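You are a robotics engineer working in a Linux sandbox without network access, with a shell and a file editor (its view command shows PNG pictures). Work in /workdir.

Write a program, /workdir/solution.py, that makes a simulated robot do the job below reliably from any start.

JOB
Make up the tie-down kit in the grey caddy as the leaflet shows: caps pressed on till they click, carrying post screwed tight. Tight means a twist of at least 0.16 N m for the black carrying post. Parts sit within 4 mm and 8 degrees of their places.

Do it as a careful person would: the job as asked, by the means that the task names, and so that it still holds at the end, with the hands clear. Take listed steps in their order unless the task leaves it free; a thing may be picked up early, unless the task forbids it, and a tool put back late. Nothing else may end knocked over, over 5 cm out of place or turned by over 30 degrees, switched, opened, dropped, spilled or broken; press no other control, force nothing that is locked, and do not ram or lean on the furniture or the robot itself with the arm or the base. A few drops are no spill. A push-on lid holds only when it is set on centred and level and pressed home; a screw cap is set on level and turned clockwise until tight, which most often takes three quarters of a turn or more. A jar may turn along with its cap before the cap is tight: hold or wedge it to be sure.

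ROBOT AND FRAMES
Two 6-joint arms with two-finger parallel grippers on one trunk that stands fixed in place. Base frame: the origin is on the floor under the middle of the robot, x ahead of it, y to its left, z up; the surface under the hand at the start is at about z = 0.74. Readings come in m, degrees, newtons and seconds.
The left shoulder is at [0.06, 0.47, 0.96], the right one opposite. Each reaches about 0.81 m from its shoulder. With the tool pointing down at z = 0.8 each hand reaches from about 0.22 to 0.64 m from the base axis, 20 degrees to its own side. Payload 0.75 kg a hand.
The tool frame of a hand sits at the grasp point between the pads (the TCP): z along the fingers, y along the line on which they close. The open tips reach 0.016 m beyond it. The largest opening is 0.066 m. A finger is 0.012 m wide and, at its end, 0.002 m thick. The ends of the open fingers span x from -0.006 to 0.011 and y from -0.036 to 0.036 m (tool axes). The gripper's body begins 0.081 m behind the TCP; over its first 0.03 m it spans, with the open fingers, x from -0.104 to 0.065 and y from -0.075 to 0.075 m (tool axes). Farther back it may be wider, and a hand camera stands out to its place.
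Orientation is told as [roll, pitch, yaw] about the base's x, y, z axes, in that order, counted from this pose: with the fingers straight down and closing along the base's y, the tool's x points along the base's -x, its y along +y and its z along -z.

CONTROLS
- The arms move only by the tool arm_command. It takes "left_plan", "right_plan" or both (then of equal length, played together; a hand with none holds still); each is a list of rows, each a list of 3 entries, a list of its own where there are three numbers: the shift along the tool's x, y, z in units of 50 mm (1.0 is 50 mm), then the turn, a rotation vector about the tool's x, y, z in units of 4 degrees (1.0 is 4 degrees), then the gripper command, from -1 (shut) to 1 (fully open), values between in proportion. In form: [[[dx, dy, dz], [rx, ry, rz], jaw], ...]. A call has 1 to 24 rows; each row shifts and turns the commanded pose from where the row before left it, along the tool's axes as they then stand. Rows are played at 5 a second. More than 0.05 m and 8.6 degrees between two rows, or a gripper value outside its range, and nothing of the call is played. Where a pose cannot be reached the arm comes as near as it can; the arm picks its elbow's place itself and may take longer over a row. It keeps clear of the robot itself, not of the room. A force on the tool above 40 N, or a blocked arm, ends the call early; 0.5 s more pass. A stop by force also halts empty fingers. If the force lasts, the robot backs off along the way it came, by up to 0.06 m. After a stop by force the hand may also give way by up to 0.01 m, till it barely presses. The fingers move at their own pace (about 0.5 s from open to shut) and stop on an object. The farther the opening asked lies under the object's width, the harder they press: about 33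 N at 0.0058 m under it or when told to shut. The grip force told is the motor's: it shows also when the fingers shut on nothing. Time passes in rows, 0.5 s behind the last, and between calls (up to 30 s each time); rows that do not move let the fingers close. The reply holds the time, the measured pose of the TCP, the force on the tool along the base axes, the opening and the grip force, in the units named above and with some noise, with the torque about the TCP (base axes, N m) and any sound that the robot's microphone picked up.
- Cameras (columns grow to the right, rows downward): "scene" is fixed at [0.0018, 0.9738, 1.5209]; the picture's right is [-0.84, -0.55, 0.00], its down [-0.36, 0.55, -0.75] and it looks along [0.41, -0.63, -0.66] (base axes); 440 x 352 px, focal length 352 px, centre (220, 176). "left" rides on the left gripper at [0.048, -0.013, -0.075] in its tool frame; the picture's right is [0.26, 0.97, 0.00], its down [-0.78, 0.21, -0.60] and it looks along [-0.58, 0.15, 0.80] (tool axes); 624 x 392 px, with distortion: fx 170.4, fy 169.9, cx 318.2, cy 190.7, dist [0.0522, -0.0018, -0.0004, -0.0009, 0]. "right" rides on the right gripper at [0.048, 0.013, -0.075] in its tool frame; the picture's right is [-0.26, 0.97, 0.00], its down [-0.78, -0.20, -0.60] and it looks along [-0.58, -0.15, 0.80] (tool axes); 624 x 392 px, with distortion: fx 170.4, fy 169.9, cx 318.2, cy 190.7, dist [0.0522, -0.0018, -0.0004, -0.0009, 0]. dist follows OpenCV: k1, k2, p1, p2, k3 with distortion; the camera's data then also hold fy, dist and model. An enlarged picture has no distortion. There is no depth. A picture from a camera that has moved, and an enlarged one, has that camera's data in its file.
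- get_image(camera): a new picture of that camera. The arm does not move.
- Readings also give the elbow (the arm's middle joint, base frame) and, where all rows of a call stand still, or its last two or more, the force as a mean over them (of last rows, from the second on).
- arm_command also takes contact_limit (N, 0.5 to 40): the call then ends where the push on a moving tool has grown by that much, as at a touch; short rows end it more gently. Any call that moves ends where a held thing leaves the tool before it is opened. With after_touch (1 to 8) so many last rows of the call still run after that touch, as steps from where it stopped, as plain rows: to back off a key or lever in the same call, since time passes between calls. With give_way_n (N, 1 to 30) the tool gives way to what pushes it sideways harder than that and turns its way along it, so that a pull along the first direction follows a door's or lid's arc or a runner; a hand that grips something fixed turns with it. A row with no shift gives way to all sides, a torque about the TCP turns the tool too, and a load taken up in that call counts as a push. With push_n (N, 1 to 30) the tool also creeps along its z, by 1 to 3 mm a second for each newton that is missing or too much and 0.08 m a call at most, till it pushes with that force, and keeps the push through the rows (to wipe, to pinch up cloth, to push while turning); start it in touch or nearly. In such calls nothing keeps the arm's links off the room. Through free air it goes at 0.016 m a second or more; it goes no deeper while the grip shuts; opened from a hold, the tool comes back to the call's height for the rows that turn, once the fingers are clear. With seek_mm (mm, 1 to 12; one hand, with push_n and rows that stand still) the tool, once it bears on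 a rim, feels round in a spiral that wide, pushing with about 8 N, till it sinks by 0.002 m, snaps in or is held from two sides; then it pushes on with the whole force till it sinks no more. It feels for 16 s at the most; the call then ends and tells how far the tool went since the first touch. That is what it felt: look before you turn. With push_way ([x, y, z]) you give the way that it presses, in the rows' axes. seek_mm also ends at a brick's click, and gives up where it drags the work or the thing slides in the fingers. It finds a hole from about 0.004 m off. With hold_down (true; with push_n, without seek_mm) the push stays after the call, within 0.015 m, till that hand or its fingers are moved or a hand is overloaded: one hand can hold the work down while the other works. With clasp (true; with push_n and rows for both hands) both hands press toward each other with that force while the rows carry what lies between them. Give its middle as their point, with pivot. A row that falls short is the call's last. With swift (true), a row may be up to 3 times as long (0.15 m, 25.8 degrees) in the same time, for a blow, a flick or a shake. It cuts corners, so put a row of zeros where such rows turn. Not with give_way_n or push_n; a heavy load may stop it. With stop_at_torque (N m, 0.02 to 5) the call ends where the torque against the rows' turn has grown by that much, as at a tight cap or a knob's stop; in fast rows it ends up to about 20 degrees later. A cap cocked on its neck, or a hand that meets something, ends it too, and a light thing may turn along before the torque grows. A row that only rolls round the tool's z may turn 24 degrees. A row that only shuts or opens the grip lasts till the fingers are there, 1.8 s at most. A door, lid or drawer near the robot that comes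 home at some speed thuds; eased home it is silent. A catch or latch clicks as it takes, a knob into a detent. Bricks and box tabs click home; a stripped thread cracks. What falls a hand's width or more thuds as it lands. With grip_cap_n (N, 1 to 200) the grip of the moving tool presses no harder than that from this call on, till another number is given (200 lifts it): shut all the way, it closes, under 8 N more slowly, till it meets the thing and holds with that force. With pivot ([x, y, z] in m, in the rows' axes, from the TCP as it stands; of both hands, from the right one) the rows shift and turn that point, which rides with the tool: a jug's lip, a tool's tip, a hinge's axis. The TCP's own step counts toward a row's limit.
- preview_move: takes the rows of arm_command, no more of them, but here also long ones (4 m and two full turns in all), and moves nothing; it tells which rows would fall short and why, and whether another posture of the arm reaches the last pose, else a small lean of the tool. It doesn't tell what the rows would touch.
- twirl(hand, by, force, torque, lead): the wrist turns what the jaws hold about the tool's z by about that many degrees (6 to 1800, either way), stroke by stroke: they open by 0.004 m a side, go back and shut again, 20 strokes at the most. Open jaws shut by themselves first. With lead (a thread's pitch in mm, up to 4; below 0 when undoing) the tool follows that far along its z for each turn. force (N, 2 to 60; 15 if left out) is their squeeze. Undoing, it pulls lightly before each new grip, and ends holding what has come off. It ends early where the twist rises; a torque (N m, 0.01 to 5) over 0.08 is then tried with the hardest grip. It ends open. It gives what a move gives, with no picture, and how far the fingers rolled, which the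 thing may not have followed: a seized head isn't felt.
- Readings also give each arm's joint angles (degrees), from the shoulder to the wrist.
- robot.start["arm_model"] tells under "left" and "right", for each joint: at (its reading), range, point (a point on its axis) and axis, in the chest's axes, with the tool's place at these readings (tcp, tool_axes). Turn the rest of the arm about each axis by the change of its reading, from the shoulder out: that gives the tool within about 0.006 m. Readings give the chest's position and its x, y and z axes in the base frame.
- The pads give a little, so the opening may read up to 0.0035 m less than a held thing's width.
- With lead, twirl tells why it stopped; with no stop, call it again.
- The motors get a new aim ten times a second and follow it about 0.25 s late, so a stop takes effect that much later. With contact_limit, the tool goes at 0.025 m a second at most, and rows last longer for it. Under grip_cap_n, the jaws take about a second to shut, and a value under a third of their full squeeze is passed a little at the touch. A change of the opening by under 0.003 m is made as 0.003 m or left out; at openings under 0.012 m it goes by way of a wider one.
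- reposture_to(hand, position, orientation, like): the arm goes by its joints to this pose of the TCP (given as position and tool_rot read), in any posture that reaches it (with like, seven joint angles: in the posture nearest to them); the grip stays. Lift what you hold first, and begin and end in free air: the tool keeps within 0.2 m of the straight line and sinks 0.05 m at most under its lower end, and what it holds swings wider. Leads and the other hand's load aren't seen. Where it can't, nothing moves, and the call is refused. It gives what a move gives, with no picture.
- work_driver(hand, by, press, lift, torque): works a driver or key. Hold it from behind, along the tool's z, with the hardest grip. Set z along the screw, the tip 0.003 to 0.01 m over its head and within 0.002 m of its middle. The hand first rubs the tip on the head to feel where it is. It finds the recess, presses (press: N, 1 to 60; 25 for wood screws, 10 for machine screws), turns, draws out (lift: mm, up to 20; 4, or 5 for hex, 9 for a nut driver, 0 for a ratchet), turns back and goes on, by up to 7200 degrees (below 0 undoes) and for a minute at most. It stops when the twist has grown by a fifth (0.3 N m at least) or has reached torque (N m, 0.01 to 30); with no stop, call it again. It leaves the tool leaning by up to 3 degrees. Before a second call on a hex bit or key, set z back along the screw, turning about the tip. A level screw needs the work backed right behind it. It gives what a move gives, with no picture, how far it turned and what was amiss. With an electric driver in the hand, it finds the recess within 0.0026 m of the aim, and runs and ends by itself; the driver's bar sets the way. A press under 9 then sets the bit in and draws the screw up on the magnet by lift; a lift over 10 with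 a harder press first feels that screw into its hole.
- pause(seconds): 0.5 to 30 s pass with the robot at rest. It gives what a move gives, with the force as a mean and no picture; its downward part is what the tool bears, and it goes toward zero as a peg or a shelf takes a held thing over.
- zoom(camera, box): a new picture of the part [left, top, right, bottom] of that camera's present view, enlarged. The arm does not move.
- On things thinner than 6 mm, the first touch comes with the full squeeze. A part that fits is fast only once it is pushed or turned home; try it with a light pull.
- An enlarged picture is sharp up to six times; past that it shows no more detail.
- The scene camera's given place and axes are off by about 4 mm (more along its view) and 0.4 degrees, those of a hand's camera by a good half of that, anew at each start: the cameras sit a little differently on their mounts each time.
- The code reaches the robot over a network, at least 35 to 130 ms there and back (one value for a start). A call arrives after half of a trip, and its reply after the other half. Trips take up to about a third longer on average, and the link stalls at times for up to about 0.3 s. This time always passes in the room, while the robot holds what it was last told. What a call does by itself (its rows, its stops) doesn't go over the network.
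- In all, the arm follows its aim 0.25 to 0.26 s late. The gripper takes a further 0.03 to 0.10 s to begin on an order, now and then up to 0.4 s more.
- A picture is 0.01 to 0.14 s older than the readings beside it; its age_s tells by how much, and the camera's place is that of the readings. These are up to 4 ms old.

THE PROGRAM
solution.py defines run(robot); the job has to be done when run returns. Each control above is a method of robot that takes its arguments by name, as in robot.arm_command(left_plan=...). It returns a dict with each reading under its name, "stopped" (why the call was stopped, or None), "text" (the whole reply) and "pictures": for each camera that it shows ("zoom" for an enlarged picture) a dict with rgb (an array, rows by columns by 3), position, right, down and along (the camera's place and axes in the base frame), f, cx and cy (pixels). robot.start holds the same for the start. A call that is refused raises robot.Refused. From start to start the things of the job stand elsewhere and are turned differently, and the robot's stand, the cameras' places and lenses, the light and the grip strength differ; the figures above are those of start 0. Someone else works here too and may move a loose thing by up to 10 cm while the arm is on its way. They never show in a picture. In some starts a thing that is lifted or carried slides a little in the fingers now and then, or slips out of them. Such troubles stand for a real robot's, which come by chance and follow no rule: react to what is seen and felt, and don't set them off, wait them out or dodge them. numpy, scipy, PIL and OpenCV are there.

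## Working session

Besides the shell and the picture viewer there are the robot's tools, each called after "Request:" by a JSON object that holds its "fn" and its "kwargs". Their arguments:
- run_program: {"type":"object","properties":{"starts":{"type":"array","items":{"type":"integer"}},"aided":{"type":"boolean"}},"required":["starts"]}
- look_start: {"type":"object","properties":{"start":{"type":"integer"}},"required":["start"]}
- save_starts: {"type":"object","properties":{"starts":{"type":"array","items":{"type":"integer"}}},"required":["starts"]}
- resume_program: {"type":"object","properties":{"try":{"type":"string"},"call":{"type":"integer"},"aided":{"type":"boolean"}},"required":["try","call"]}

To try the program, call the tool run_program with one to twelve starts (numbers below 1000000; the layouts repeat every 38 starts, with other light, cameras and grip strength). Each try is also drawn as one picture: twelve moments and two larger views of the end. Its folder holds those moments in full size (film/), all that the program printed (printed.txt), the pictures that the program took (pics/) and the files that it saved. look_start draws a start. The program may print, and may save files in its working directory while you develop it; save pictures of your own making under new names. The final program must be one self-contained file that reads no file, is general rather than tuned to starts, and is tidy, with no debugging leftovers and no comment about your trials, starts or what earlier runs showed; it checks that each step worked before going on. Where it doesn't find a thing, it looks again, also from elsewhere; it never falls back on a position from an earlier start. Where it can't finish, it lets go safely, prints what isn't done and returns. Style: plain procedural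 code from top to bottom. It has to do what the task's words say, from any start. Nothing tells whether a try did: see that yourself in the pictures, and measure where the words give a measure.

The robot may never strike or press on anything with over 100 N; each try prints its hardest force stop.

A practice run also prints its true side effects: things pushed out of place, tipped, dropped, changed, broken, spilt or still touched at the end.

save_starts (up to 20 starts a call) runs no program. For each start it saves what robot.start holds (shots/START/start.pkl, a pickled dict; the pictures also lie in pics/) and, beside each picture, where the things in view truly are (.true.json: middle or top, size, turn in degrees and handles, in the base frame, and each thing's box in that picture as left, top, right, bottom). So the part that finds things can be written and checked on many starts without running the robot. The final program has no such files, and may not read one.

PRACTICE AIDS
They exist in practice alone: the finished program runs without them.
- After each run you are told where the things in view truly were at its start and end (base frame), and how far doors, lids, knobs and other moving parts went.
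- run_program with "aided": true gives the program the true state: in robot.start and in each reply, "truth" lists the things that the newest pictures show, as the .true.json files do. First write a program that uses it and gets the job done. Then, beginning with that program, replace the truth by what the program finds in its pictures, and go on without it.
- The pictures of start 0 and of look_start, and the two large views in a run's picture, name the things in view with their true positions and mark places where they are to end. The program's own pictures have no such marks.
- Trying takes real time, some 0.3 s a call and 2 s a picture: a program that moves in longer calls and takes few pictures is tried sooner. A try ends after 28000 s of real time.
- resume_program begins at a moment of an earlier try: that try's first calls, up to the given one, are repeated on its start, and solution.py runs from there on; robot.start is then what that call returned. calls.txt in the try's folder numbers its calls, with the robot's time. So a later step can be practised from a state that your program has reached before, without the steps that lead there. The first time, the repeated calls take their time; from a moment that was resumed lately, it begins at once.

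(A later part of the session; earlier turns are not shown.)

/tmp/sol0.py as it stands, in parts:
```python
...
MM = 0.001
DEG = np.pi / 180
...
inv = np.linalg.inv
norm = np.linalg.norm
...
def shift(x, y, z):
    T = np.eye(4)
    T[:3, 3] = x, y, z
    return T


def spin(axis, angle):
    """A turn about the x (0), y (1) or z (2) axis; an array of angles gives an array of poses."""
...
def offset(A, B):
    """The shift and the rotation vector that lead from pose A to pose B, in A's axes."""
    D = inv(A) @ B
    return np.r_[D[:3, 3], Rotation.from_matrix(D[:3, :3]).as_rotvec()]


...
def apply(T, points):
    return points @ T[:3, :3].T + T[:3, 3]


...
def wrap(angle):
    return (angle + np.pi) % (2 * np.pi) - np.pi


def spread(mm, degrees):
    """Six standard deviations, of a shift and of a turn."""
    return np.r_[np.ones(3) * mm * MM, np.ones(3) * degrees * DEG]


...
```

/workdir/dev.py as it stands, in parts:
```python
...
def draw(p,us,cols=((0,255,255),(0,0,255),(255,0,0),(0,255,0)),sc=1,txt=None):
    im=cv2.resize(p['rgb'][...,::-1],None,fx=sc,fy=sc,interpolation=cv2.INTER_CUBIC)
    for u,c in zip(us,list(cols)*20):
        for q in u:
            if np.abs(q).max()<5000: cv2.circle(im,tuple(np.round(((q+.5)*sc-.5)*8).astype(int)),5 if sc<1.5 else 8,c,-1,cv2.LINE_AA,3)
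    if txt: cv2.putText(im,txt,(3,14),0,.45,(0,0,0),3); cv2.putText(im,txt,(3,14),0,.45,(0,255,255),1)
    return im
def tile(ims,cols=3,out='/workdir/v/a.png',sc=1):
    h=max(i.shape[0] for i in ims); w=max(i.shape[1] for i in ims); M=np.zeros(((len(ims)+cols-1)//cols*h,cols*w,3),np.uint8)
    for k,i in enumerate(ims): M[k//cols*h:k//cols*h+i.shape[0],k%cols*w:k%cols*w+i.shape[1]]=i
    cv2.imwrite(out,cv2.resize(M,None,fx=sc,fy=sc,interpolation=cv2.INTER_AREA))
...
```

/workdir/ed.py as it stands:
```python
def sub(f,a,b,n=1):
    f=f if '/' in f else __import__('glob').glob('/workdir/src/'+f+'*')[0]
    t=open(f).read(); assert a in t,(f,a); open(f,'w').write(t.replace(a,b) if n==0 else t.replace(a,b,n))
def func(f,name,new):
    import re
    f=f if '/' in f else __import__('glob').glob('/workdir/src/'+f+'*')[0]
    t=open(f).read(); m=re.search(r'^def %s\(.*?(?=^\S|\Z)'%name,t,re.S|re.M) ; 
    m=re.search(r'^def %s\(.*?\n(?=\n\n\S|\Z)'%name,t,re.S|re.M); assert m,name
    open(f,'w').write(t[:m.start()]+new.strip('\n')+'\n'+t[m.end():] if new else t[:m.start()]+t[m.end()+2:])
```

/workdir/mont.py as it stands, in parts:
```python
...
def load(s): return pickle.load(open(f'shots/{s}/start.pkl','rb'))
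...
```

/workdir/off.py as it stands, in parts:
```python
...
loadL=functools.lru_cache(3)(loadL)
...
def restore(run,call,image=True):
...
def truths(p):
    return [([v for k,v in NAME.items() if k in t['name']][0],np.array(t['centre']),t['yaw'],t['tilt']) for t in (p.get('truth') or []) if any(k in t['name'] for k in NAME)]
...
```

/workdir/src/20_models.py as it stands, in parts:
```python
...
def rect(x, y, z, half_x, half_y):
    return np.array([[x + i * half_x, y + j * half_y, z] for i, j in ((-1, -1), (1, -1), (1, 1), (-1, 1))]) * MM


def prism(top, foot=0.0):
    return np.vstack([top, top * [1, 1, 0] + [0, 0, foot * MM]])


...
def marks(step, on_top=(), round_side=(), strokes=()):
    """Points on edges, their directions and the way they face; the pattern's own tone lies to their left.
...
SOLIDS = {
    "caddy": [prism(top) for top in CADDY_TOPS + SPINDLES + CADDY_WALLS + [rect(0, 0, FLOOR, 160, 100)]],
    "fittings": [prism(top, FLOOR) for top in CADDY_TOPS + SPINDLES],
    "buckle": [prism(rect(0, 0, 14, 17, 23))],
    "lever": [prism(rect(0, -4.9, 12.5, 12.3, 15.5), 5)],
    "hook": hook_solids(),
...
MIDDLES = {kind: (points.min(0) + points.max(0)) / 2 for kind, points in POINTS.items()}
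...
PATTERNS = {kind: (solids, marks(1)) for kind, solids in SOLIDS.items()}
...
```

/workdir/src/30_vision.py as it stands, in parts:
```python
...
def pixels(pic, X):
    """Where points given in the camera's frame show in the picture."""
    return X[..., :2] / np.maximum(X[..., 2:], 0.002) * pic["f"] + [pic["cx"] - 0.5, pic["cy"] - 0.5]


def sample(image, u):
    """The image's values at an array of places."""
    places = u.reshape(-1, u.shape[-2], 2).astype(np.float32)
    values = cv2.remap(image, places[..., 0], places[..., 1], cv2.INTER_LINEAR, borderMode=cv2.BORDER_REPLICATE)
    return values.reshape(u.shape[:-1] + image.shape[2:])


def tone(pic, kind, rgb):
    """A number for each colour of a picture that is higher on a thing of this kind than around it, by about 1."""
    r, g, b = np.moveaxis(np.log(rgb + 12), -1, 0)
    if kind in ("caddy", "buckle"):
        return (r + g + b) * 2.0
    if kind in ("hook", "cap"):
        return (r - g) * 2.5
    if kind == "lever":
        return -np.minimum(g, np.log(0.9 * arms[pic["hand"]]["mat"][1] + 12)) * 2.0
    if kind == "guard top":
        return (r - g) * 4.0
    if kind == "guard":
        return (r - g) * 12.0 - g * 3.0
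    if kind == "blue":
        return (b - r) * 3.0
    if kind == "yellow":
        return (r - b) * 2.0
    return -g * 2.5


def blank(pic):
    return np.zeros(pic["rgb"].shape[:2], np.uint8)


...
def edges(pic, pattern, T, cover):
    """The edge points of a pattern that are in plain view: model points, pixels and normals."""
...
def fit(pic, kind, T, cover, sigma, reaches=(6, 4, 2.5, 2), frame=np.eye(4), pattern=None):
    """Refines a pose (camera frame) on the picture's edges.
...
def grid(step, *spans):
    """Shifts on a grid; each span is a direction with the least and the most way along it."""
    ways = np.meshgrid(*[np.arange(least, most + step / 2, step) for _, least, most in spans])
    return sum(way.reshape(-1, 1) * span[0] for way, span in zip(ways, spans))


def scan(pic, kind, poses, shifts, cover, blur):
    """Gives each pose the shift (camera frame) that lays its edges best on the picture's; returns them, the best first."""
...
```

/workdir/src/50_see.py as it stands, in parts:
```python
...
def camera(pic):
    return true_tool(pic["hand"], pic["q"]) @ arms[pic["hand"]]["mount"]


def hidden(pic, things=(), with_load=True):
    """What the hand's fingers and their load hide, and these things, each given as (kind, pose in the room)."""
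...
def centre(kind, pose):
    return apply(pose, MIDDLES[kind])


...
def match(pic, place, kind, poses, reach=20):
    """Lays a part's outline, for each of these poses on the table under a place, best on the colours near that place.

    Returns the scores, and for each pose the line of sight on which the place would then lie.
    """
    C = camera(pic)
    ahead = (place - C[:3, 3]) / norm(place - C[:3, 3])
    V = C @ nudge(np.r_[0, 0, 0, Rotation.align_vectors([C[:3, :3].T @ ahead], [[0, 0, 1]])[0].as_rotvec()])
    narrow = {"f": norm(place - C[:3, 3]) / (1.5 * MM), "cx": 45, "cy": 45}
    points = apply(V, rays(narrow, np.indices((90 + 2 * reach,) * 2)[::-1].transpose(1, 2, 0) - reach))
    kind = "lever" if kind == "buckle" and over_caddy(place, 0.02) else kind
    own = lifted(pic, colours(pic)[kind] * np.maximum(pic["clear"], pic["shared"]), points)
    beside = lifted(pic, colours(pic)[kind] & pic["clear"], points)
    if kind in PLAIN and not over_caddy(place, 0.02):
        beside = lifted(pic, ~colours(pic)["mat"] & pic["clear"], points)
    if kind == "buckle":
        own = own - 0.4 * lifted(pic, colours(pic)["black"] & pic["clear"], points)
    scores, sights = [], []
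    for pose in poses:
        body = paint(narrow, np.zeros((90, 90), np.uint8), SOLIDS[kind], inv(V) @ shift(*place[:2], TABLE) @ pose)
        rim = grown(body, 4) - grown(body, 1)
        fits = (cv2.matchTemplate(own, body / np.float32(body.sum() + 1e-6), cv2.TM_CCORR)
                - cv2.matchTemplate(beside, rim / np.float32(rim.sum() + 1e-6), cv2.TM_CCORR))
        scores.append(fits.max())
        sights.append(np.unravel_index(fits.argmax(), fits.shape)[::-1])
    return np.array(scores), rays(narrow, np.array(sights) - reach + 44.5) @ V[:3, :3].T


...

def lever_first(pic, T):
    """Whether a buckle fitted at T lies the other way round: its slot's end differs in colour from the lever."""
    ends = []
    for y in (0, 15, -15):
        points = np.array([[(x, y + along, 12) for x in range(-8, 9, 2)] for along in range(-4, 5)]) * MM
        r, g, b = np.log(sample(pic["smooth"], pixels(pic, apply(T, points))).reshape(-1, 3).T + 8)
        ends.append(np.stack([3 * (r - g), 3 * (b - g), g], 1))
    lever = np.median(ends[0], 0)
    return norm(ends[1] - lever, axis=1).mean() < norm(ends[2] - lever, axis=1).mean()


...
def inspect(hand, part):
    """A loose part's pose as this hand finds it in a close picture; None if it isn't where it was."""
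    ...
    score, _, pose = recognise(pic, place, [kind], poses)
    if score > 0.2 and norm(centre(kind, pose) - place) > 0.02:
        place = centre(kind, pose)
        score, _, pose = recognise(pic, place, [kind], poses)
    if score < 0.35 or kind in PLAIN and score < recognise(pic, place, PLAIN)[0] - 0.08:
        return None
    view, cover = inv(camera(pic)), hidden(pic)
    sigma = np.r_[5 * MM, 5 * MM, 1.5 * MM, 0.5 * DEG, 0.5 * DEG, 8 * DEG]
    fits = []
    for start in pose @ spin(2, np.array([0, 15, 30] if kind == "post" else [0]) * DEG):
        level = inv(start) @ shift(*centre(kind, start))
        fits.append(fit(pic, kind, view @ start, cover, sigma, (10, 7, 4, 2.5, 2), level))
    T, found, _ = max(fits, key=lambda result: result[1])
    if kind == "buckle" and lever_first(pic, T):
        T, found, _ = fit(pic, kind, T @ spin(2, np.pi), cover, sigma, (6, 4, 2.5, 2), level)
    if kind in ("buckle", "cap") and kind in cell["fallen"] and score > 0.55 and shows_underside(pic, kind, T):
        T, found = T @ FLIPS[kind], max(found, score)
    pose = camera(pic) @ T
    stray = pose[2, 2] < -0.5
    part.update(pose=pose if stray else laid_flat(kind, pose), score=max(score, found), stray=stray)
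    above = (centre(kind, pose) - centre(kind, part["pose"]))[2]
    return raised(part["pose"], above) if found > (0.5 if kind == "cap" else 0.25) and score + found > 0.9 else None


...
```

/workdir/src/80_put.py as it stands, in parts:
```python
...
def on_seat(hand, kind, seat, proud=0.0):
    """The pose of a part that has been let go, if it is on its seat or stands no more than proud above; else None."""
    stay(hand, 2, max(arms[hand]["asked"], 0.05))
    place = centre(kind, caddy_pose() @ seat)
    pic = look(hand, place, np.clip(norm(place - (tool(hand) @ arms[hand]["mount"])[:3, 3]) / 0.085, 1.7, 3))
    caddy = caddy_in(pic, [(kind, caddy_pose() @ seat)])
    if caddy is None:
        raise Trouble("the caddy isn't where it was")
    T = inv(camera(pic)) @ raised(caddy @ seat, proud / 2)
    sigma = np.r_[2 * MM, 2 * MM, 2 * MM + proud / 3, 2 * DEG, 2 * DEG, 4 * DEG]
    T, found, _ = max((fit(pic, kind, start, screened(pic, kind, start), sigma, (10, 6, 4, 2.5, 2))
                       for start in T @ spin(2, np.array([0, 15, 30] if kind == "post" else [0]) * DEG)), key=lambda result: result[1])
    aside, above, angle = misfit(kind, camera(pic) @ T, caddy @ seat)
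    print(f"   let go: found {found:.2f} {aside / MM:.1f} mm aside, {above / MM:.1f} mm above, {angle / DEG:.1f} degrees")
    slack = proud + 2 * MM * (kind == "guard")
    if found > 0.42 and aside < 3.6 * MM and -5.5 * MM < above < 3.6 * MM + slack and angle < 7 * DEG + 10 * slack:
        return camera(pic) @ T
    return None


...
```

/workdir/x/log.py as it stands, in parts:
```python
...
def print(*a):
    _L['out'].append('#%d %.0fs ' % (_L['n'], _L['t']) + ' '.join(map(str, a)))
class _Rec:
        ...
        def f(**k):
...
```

View /workdir/v/a.png

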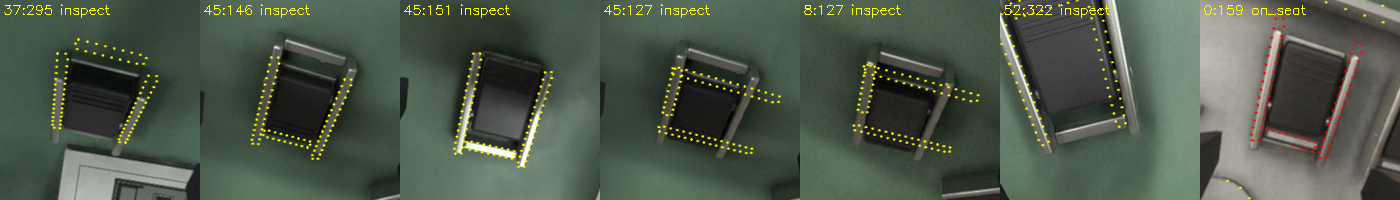

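```bash
cd /workdir && cat > t42.py <<'E'
exec(open('off.py').read())
np.set_printoptions(precision=2,suppress=True,linewidth=200)
S,B=pickle.load(open('seat.pkl','rb'))
SOLIDS['frame']=[prism(rect(x,0,13.7,1.8,22.8)) for x in(-15.1,15.1)]+[prism(rect(0,20.4,6.5,14,2.1)),prism(rect(0,-4.9,12.5,14,15.5)),prism(rect(0,-20,5,14,2.5))]
PATTERNS['frame']=SOLIDS['frame'],marks(1)
_t=tone
def tone(pic,kind,rgb): return _t(pic,'guard top' if kind=='frame' else kind,rgb)
sigma=np.r_[5*MM,5*MM,1.5*MM,.5*DEG,.5*DEG,8*DEG]; level=shift(0,0,7*MM)
out=[]
for b in B:
    p=restore(b['run'],b['call']); F=[f for f in loadL(b['run'])['fits'] if f['call']==b['call']]; T0=F[0]['T0']; view=inv(camera(p)); cover=hidden(p)
    W=camera(p)@T0; t=min([t for t in truths(p) if t[0]=='buckle'],key=lambda t:norm(t[1]-W[:3,3])); t0=time.time()
    shifts=grid(1.5*MM,(view[:3,0],-.012,.012),(view[:3,1],-.012,.012)); C=[]
    starts=scan(p,'frame',T0@spin(2,np.arange(0,360,10)*DEG),shifts,cover,2.0)[:4]
    for s in starts:
        s=fit(p,'frame',s,cover,sigma,(6,4,2.5),level)[0]
        for X in(s,s@spin(2,np.pi)):
            X,fb,_=fit(p,'buckle',X,cover,sigma/[2,2,1,1,1,2],(4,2.5,2),level)
            ff=[fit(p,k,X,cover,spread(.7,.5),(3,2))[1] for k in('frame','lever')]
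            ends=[]
            for y in (0,15,-15):
                points=np.array([[(x,y+along,12) for x in range(-8,9,2)] for along in range(-4,5)])*MM
                r,g,bb=np.log(sample(p["smooth"],pixels(p,apply(X,points))).reshape(-1,3).T+8)
                ends.append(np.stack([3*(r-g),3*(bb-g),g],1))
            lv=np.median(ends[0],0); col=norm(ends[1]-lv,axis=1).mean()-norm(ends[2]-lv,axis=1).mean()
            W=camera(p)@X; C.append(dict(T=X,f=[fb,*ff,col],err=wrap(np.arctan2(W[1,0],W[0,0])-t[2]*DEG)/DEG,d=(W[:2,3]-t[1][:2])/MM))
    W=camera(p)@F[-1]['T']
    out.append(dict(run=b['run'],call=b['call'],C=C,old=F[-1]['T'],olderr=wrap(np.arctan2(W[1,0],W[0,0])-t[2]*DEG)/DEG,oldf=F[-1]['found'],t=time.time()-t0))
pickle.dump(out,open('bfit.pkl','wb'))
E
cat > t43.py <<'E'
exec(open('off.py').read())
np.set_printoptions(precision=2,suppress=True,linewidth=200)
O=pickle.load(open('bfit.pkl','rb')); nm=lambda o:o['run'][1:3]+o['run'][9:]+':%d'%o['call']
print('old',[(nm(o),round(o['olderr'])) for o in O if abs(o['olderr'])>6],np.mean([o['t'] for o in O]))
for w in ([1,1,1,0],[1,1,1,.3],[1,2,1,.3],[0,1,1,.3],[0,1,0,0],[1,1,0,.3],[1,1,1,.6]):
    best=[max(o['C'],key=lambda c:np.dot(c['f'],w)) for o in O]
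    marg=[np.dot(b['f'],w)-max([np.dot(c['f'],w) for c in o['C'] if abs(c['err'])>20]) for o,b in zip(O,best)]
    print(w,[(nm(o),round(b['err'])) for o,b in zip(O,best) if abs(b['err'])>6][:8],'margin',np.percentile(marg,[0,2,10,50]))
w=[1,1,1,.3]; best=[max(o['C'],key=lambda c:np.dot(c['f'],w)) for o in O]
print(np.percentile([b['f'] for b in best],[0,2,10,50],axis=0))
print([(nm(o),(offset(o['old'],b['T'])[:2]/MM).round(1).tolist()) for o,b in zip(O,best) if norm(offset(o['old'],b['T'])[:2])>1.5*MM])
E
(ulimit -v 3000000; timeout 550 python3 t42.py) && python3 t43.py
```

```text
old [('2137:295', -180), ('238:127', -90), ('2545:127', -88), ('2545:146', -179), ('2545:151', -179), ('2552:216', 9), ('2552:304', 10), ('2552:308', -89)] 0.28223750090143485
[1, 1, 1, 0] [('2375:152', 180), ('2375:239', -179), ('2552:216', -178), ('2553:207', 179)] margin [0.   0.   0.23 0.52]
[1, 1, 1, 0.3] [('2375:239', -179), ('2553:207', 89)] margin [0.   0.22 0.52 0.84]
[1, 2, 1, 0.3] [('2375:239', -179), ('2553:207', 89)] margin [0.   0.13 0.53 0.91]
[0, 1, 1, 0.3] [('2137:295', 91), ('2375:239', -179), ('2553:207', 89)] margin [0.   0.06 0.34 0.61]
[0, 1, 0, 0] [('210:119', 180), ('2121:259', -180), ('2121:289', -179), ('2129:195', 179), ('2137:194', 180), ('2137:408', -180), ('223:167', 179), ('2310:155', 179)] margin [0.   0.   0.   0.07]
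[1, 1, 0, 0.3] [('2375:239', -179), ('2545:151', -179), ('2552:220', -179), ('2553:207', 89)] margin [0.   0.01 0.3  0.48]
[1, 1, 1, 0.6] [('2375:239', -179), ('2553:207', 89)] margin [0.   0.2  0.71 1.14]
[[ 0.3   0.19  0.36 -0.38]
 [ 0.59  0.22  0.4   0.24]
 [ 0.81  0.31  0.59  0.44]
 [ 0.92  0.48  0.75  0.54]]
[('210:93', [0.0, 3.0]), ('2112:139', [-0.0, -6.3]), ('2137:295', [-0.0, -13.5]), ('2375:239', [-0.2, -9.0]), ('238:127', [4.1, -5.9]), ('2545:127', [2.5, -5.9]), ('2545:146', [-0.0, -5.0]), ('2545:151', [0.0, -1.5]), ('2552:216', [0.8, -2.7]), ('2552:220', [-2.2, -5.9]), ('2552:304', [-1.8, -1.6]), ('2552:308', [-15.8, -3.2]), ('2552:322', [2.0, 5.4]), ('2553:207', [-7.5, -4.6])]
```

```bash
cd /workdir && cat > t44.py <<'E'
exec(open('t42.py').read().split('sigma=')[0])
O=pickle.load(open('bfit.pkl','rb')); nm=lambda o:o['run'][1:3]+o['run'][9:]+':%d'%o['call']; ims=[]; w=[1,1,1,.3]
for o in O:
    if nm(o) in sys.argv[1:]:
        b=max(o['C'],key=lambda c:np.dot(c['f'],w)); p=restore(o['run'],o['call']); R=80
        u=np.clip(pixels(p,apply(b['T'],MIDDLES['buckle'])).astype(int),[R,R],[624-R,388-R]); sl=np.s_[u[1]-R:u[1]+R,u[0]-R:u[0]+R]
        im=draw(p,[edges(p,PATTERNS['frame'],b['T'],blank(p))[1]])[sl].copy(); cv2.putText(im,nm(o),(3,14),0,.45,(0,255,255),1)
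        t=tone(p,'frame',p['smooth'])[sl]; t=np.clip((t-np.median(t))*120+60,0,255).astype(np.uint8)
        ims.append(cv2.resize(np.vstack([im,np.dstack([t]*3)]),None,fx=1.15,fy=1.15)); print(nm(o),np.array(b['f']))
tile(ims,8)
E
timeout 200 python3 t44.py 2375:239 2553:207 2112:139 2545:146 2545:151 2137:295 210:93 2552:220
```

```text
210:93 [0.9  0.41 0.7  0.52]
2112:139 [0.98 0.52 0.57 0.54]
2137:295 [0.89 0.42 0.74 0.57]
2375:239 [0.52 0.43 0.84 0.66]
2545:146 [0.92 0.48 1.   0.49]
2545:151 [ 0.85  0.51  0.85 -0.38]
2552:220 [0.6  0.22 0.68 0.61]
2553:207 [0.3  0.21 0.84 1.08]
```

View /workdir/v/a.png

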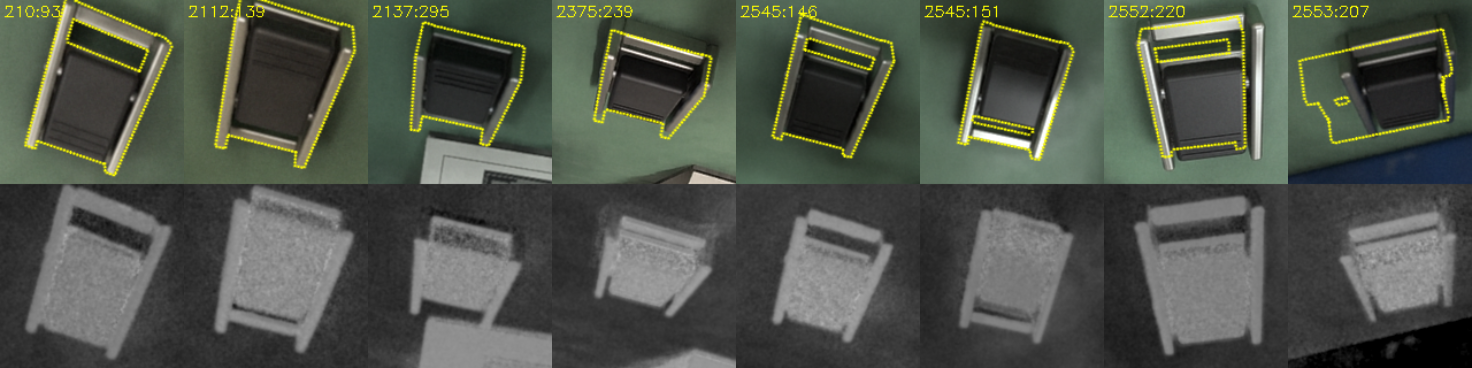

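```bash
cd /workdir && python3 - <<'E'
t=open('t42.py').read()
a=t.index("SOLIDS['frame']="); b=t.index("PATTERNS['frame']")
t=t[:a]+"SOLIDS['frame']=[prism(rect(x,0,13.9,1.8,22.8),13) for x in(-15.1,15.1)]+[prism(rect(0,20.4,6.5,13.5,2.1),6),prism(rect(0,-4.9,12.5,13.5,15.5),7),prism(rect(0,-19,3,13.5,2.5),2.5)]\n"+t[b:]
open('t42.py','w').write(t)
E
(ulimit -v 3000000; timeout 550 python3 t42.py) && python3 t43.py | cut -c1-400; timeout 200 python3 t44.py 2375:239 2553:207 2112:139 2545:146 2545:151 2137:295 210:93 2552:220
```

```text
old [('2137:295', -180), ('238:127', -90), ('2545:127', -88), ('2545:146', -179), ('2545:151', -179), ('2552:216', 9), ('2552:304', 10), ('2552:308', -89)] 0.2914340329018368
[1, 1, 1, 0] [('238:246', 180), ('2552:216', -178), ('2552:220', -179)] margin [0.   0.09 0.28 0.53]
[1, 1, 1, 0.3] [('2552:216', -178), ('2552:220', -179)] margin [0.   0.26 0.54 0.85]
[1, 2, 1, 0.3] [('2552:216', -178), ('2552:220', -179)] margin [0.   0.3  0.61 0.94]
[0, 1, 1, 0.3] [('210:93', 179), ('234:287', -179), ('2552:216', -178), ('2552:220', -179), ('2561:157', 179), ('2561:212', 179)] margin [0.  0.  0.4 0.7]
[0, 1, 0, 0] [('2121:155', -180), ('2121:262', -180), ('2125:224', 180), ('2310:132', -180), ('2316:103', 180), ('2545:151', -179), ('2552:216', -178), ('2552:220', -179)] margin [0.   0.   0.01 0.09]
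[1, 1, 0, 0.3] [('2545:151', -179), ('2552:216', -178)] margin [0.   0.24 0.35 0.51]
[1, 1, 1, 0.6] [('2552:216', -178), ('2552:220', -179)] margin [0.   0.15 0.8  1.17]
[[ 0.55  0.17  0.38 -0.38]
 [ 0.65  0.21  0.44  0.19]
 [ 0.81  0.31  0.61  0.43]
 [ 0.92  0.47  0.75  0.55]]
[('210:93', [0.0, 3.0]), ('2112:139', [-0.0, -6.3]), ('2137:295', [-0.0, -13.6]), ('238:127', [4.2, -5.9]), ('2545:127', [2.5, -5.9]), ('2545:146', [-0.0, -5.1]), ('2552:216', [-5.8, -7.6]), ('2552:220', [-1.0, -16.5]), ('2552:304', [-0.9, 4.7]), ('2552:308', [-14.7, 3.6]), ('2552:322', [2.0, 5.4]), ('2564:227', [0.1, -1.5])]
210:93 [0.9  0.36 0.7  0.52]
2112:139 [0.98 0.58 0.57 0.54]
2137:295 [0.9  0.69 0.75 0.57]
2375:239 [0.72 0.42 0.91 0.8 ]
2545:146 [0.93 0.62 1.   0.49]
2545:151 [ 0.84  0.43  0.85 -0.38]
2552:220 [0.56 0.32 0.68 0.29]
2553:207 [0.55 0.39 0.91 0.51]
```

View /workdir/v/a.png

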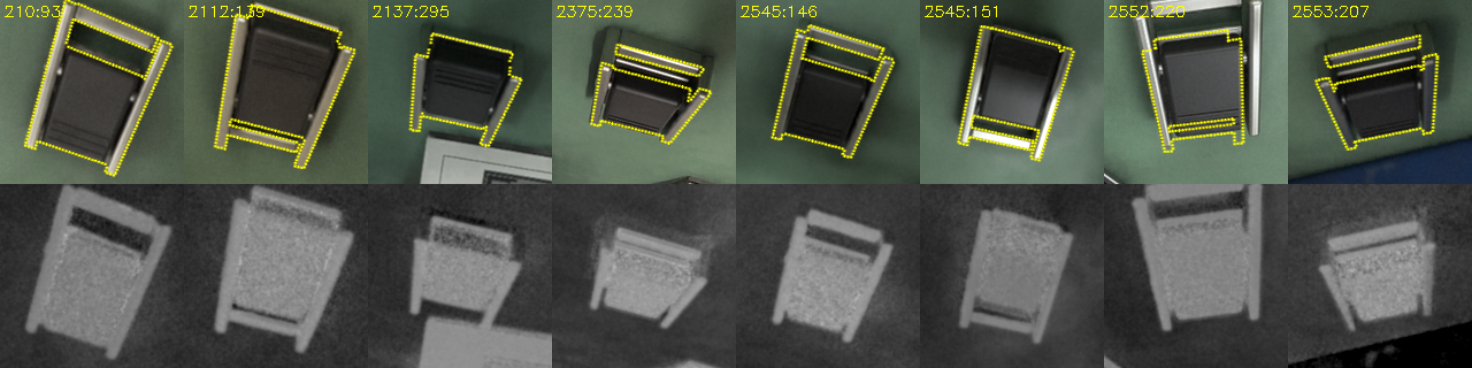

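```bash
cd /workdir && python3 - <<'E'
from ed import *
sub('20','''    "lever": [prism''','''    "buckle top": [prism(rect(x, 0, 13.9, 1.8, 22.8), 13) for x in (-15.1, 15.1)]
    + [prism(rect(0, 20.4, 6.5, 13.5, 2.1), 6), prism(rect(0, -4.9, 12.5, 13.5, 15.5), 7), prism(rect(0, -19, 3, 13.5, 2.5), 2.5)],
    "lever": [prism''')
sub('30','if kind == "guard top":','if kind in ("guard top", "buckle top"):')
func('50','lever_first','''
def slot_ahead(pic, T):
    """Above 0 where a buckle fitted at T lies the right way round: its slot's end differs in colour from the lever."""
    ends = []
    for y in (0, 15, -15):
        points = np.array([[(x, y + along, 12) for x in range(-8, 9, 2)] for along in range(-4, 5)]) * MM
        r, g, b = np.log(sample(pic["smooth"], pixels(pic, apply(T, points))).reshape(-1, 3).T + 8)
        ends.append(np.stack([3 * (r - g), 3 * (b - g), g], 1))
    lever = np.median(ends[0], 0)
    return norm(ends[1] - lever, axis=1).mean() - norm(ends[2] - lever, axis=1).mean()


def fit_buckle(pic, near, cover, sigma):
    """Fits a buckle on the mat, turned any way, by its outline, its bright bars and its dark lever."""
    shifts, fits = grid(1.5 * MM, *[(near[:3, axis], -0.012, 0.012) for axis in (0, 1)]), []
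    for start in scan(pic, "buckle top", near @ spin(2, np.arange(0, 360, 10) * DEG), shifts, cover, 2.0)[:4]:
        for way in fit(pic, "buckle top", start, cover, sigma, (6, 4, 2.5))[0] @ spin(2, np.array([0, np.pi])):
            T, found, _ = fit(pic, "buckle", way, cover, sigma / [2, 2, 1, 1, 1, 2], (4, 2.5, 2))
            others = sum(fit(pic, kind, T, cover, spread(0.7, 0.5), (3, 2))[1] for kind in ("buckle top", "lever"))
            fits.append((found + others + 0.3 * slot_ahead(pic, T), T, found))
    return max(fits, key=lambda result: result[0])[1:]
''')
sub('50','''    fits = []
    for start in pose @ spin(2, np.array([0, 15, 30] if kind == "post" else [0]) * DEG):
        level = inv(start) @ shift(*centre(kind, start))
        fits.append(fit(pic, kind, view @ start, cover, sigma, (10, 7, 4, 2.5, 2), level))
    T, found, _ = max(fits, key=lambda result: result[1])
    if kind == "buckle" and lever_first(pic, T):
        T, found, _ = fit(pic, kind, T @ spin(2, np.pi), cover, sigma, (6, 4, 2.5, 2), level)
''','''    if kind == "buckle":
        T, found = fit_buckle(pic, view @ pose, cover, sigma)
    else:
        fits = [fit(pic, kind, view @ start, cover, sigma, (10, 7, 4, 2.5, 2), inv(start) @ shift(*centre(kind, start)))
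                for start in pose @ spin(2, np.array([0, 15, 30] if kind == "post" else [0]) * DEG)]
        T, found, _ = max(fits, key=lambda result: result[1])
''')
sub('80','''    slack = proud + 2 * MM * (kind == "guard")
    if found > 0.42 and aside < 3.6 * MM and -5.5 * MM < above < 3.6 * MM + slack and angle < 7 * DEG + 10 * slack:
        return camera(pic) @ T
    return None''','''    enough, slack = {"guard": (0.4, 2.5 * MM), "hook": (0.7, 0)}.get(kind, (0.58, 0))
    if found < enough or kind == "buckle" and slot_ahead(pic, T) < -0.1:
        return None
    sits = aside < 3.6 * MM and -3.3 * MM - slack < above < 3.4 * MM + slack + proud and angle < 7 * DEG + 10 * (slack + proud)
    return camera(pic) @ T if sits else None''')
E
cat > t45.py <<'E'
# re-run inspect offline: t45.py run:call ...
exec(open('off.py').read())
np.set_printoptions(precision=0,suppress=True,linewidth=200)
_r=recognise; _f=fit; ims=[]
for a in sys.argv[1:]:
    run,c=a.split(':'); p=restore(run,int(c)); part=p['P']['part']; log=[]
    look=lambda *a:p
    def recognise(*a,**k): r=_r(*a,**k); log.append('%s %.2f'%(r[1],r[0])); return r
    def fit(pic,kind,*a,**k):
        r=_f(pic,kind,*a,**k)
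        if not kind.startswith(('buckle','lever')): log.append('f%.2f'%r[1])
        return r
    X=centre(part['kind'],part['pose']); r=inspect(p['hand'],part)
    tr=[(t[1]/MM,t[2]) for t in truths(p) if t[0]==part['kind'] and norm(t[1]-X)<.12]
    print(a[2:],part['kind'],X/MM,log,None if r is None else (centre(part['kind'],r)/MM,round(np.arctan2(r[1,0],r[0,0])/DEG),'%.2f'%part['score']),tr)
    im=cv2.resize(p['rgb'][...,::-1],None,fx=.6,fy=.6); u=pixels(p,apply(inv(camera(p)),X))*.6; cv2.circle(im,tuple(u.astype(int)),3,(0,255,255),-1); cv2.putText(im,a[9:],(3,14),0,.5,(0,255,255),1); ims.append(im)
tile(ims,4)
E
timeout 300 python3 t45.py 025_start45:127 025_start56:103 025_start56:691 025_start58:289 025_start58:835 025_start60:638 025_start61:728 025_start61:793 025_start62:152 025_start62:727 025_start64:102 025_start64:121 | sed 's/array//g'; python3 - <<'E'
exec(open('/workdir/off.py').read())
p=restore('025_start45',202); f=[f for f in loadL('025_start45')['fits'] if f['call']==202 and f['kind']=='buckle'][0]; print(slot_ahead(p,f['T']))
E
```

```text
5_start45:127 buckle [255. -72. 747.] ['buckle 0.65', 'buckle 0.65'] (([257., -74., 746.]), -2, '0.92') [(([253., -77., 747.]), -3.0)]
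5_start56:103 buckle [310. 219. 747.] ['buckle 0.10'] None [(([351., 151., 747.]), 2.0)]
5_start56:691 guard [248. 437. 762.] ['guard top 0.00'] None []
5_start58:289 hook [478.  56. 744.] ['hook 0.12'] None [(([390.,  22., 744.]), -160.0)]
5_start58:835 post [280. -64. 758.] ['post 0.58', 'guard 0.71'] None []
5_start60:638 guard [298. 809. 762.] ['guard top 0.39', 'f0.20'] None [(([305., 845., 762.]), 93.0)]
5_start61:728 guard [265. 490. 762.] ['guard top 0.81', 'f0.23'] None [(([254., 491., 762.]), 22.0)]
5_start61:793 post [289.  93. 758.] ['post 0.56', 'buckle 0.70'] None []
5_start62:152 buckle [300. -48. 747.] ['buckle 0.13'] None [(([294.,   1., 747.]), 56.0)]
5_start62:727 post [ 291. -240.  758.] ['post 0.55', 'buckle 0.75'] None []
5_start64:102 buckle [404. -26. 747.] ['buckle 0.73', 'buckle 0.73'] (([405., -30., 746.]), 9, '0.93') [(([466., -23., 747.]), 92.0), (([362., -98., 747.]), 83.0)]
5_start64:121 buckle [407. -29. 747.] ['buckle 0.73', 'buckle 0.73'] (([405., -30., 746.]), 9, '0.94') [(([362., -98., 747.]), 83.0)]
0.7845886
```

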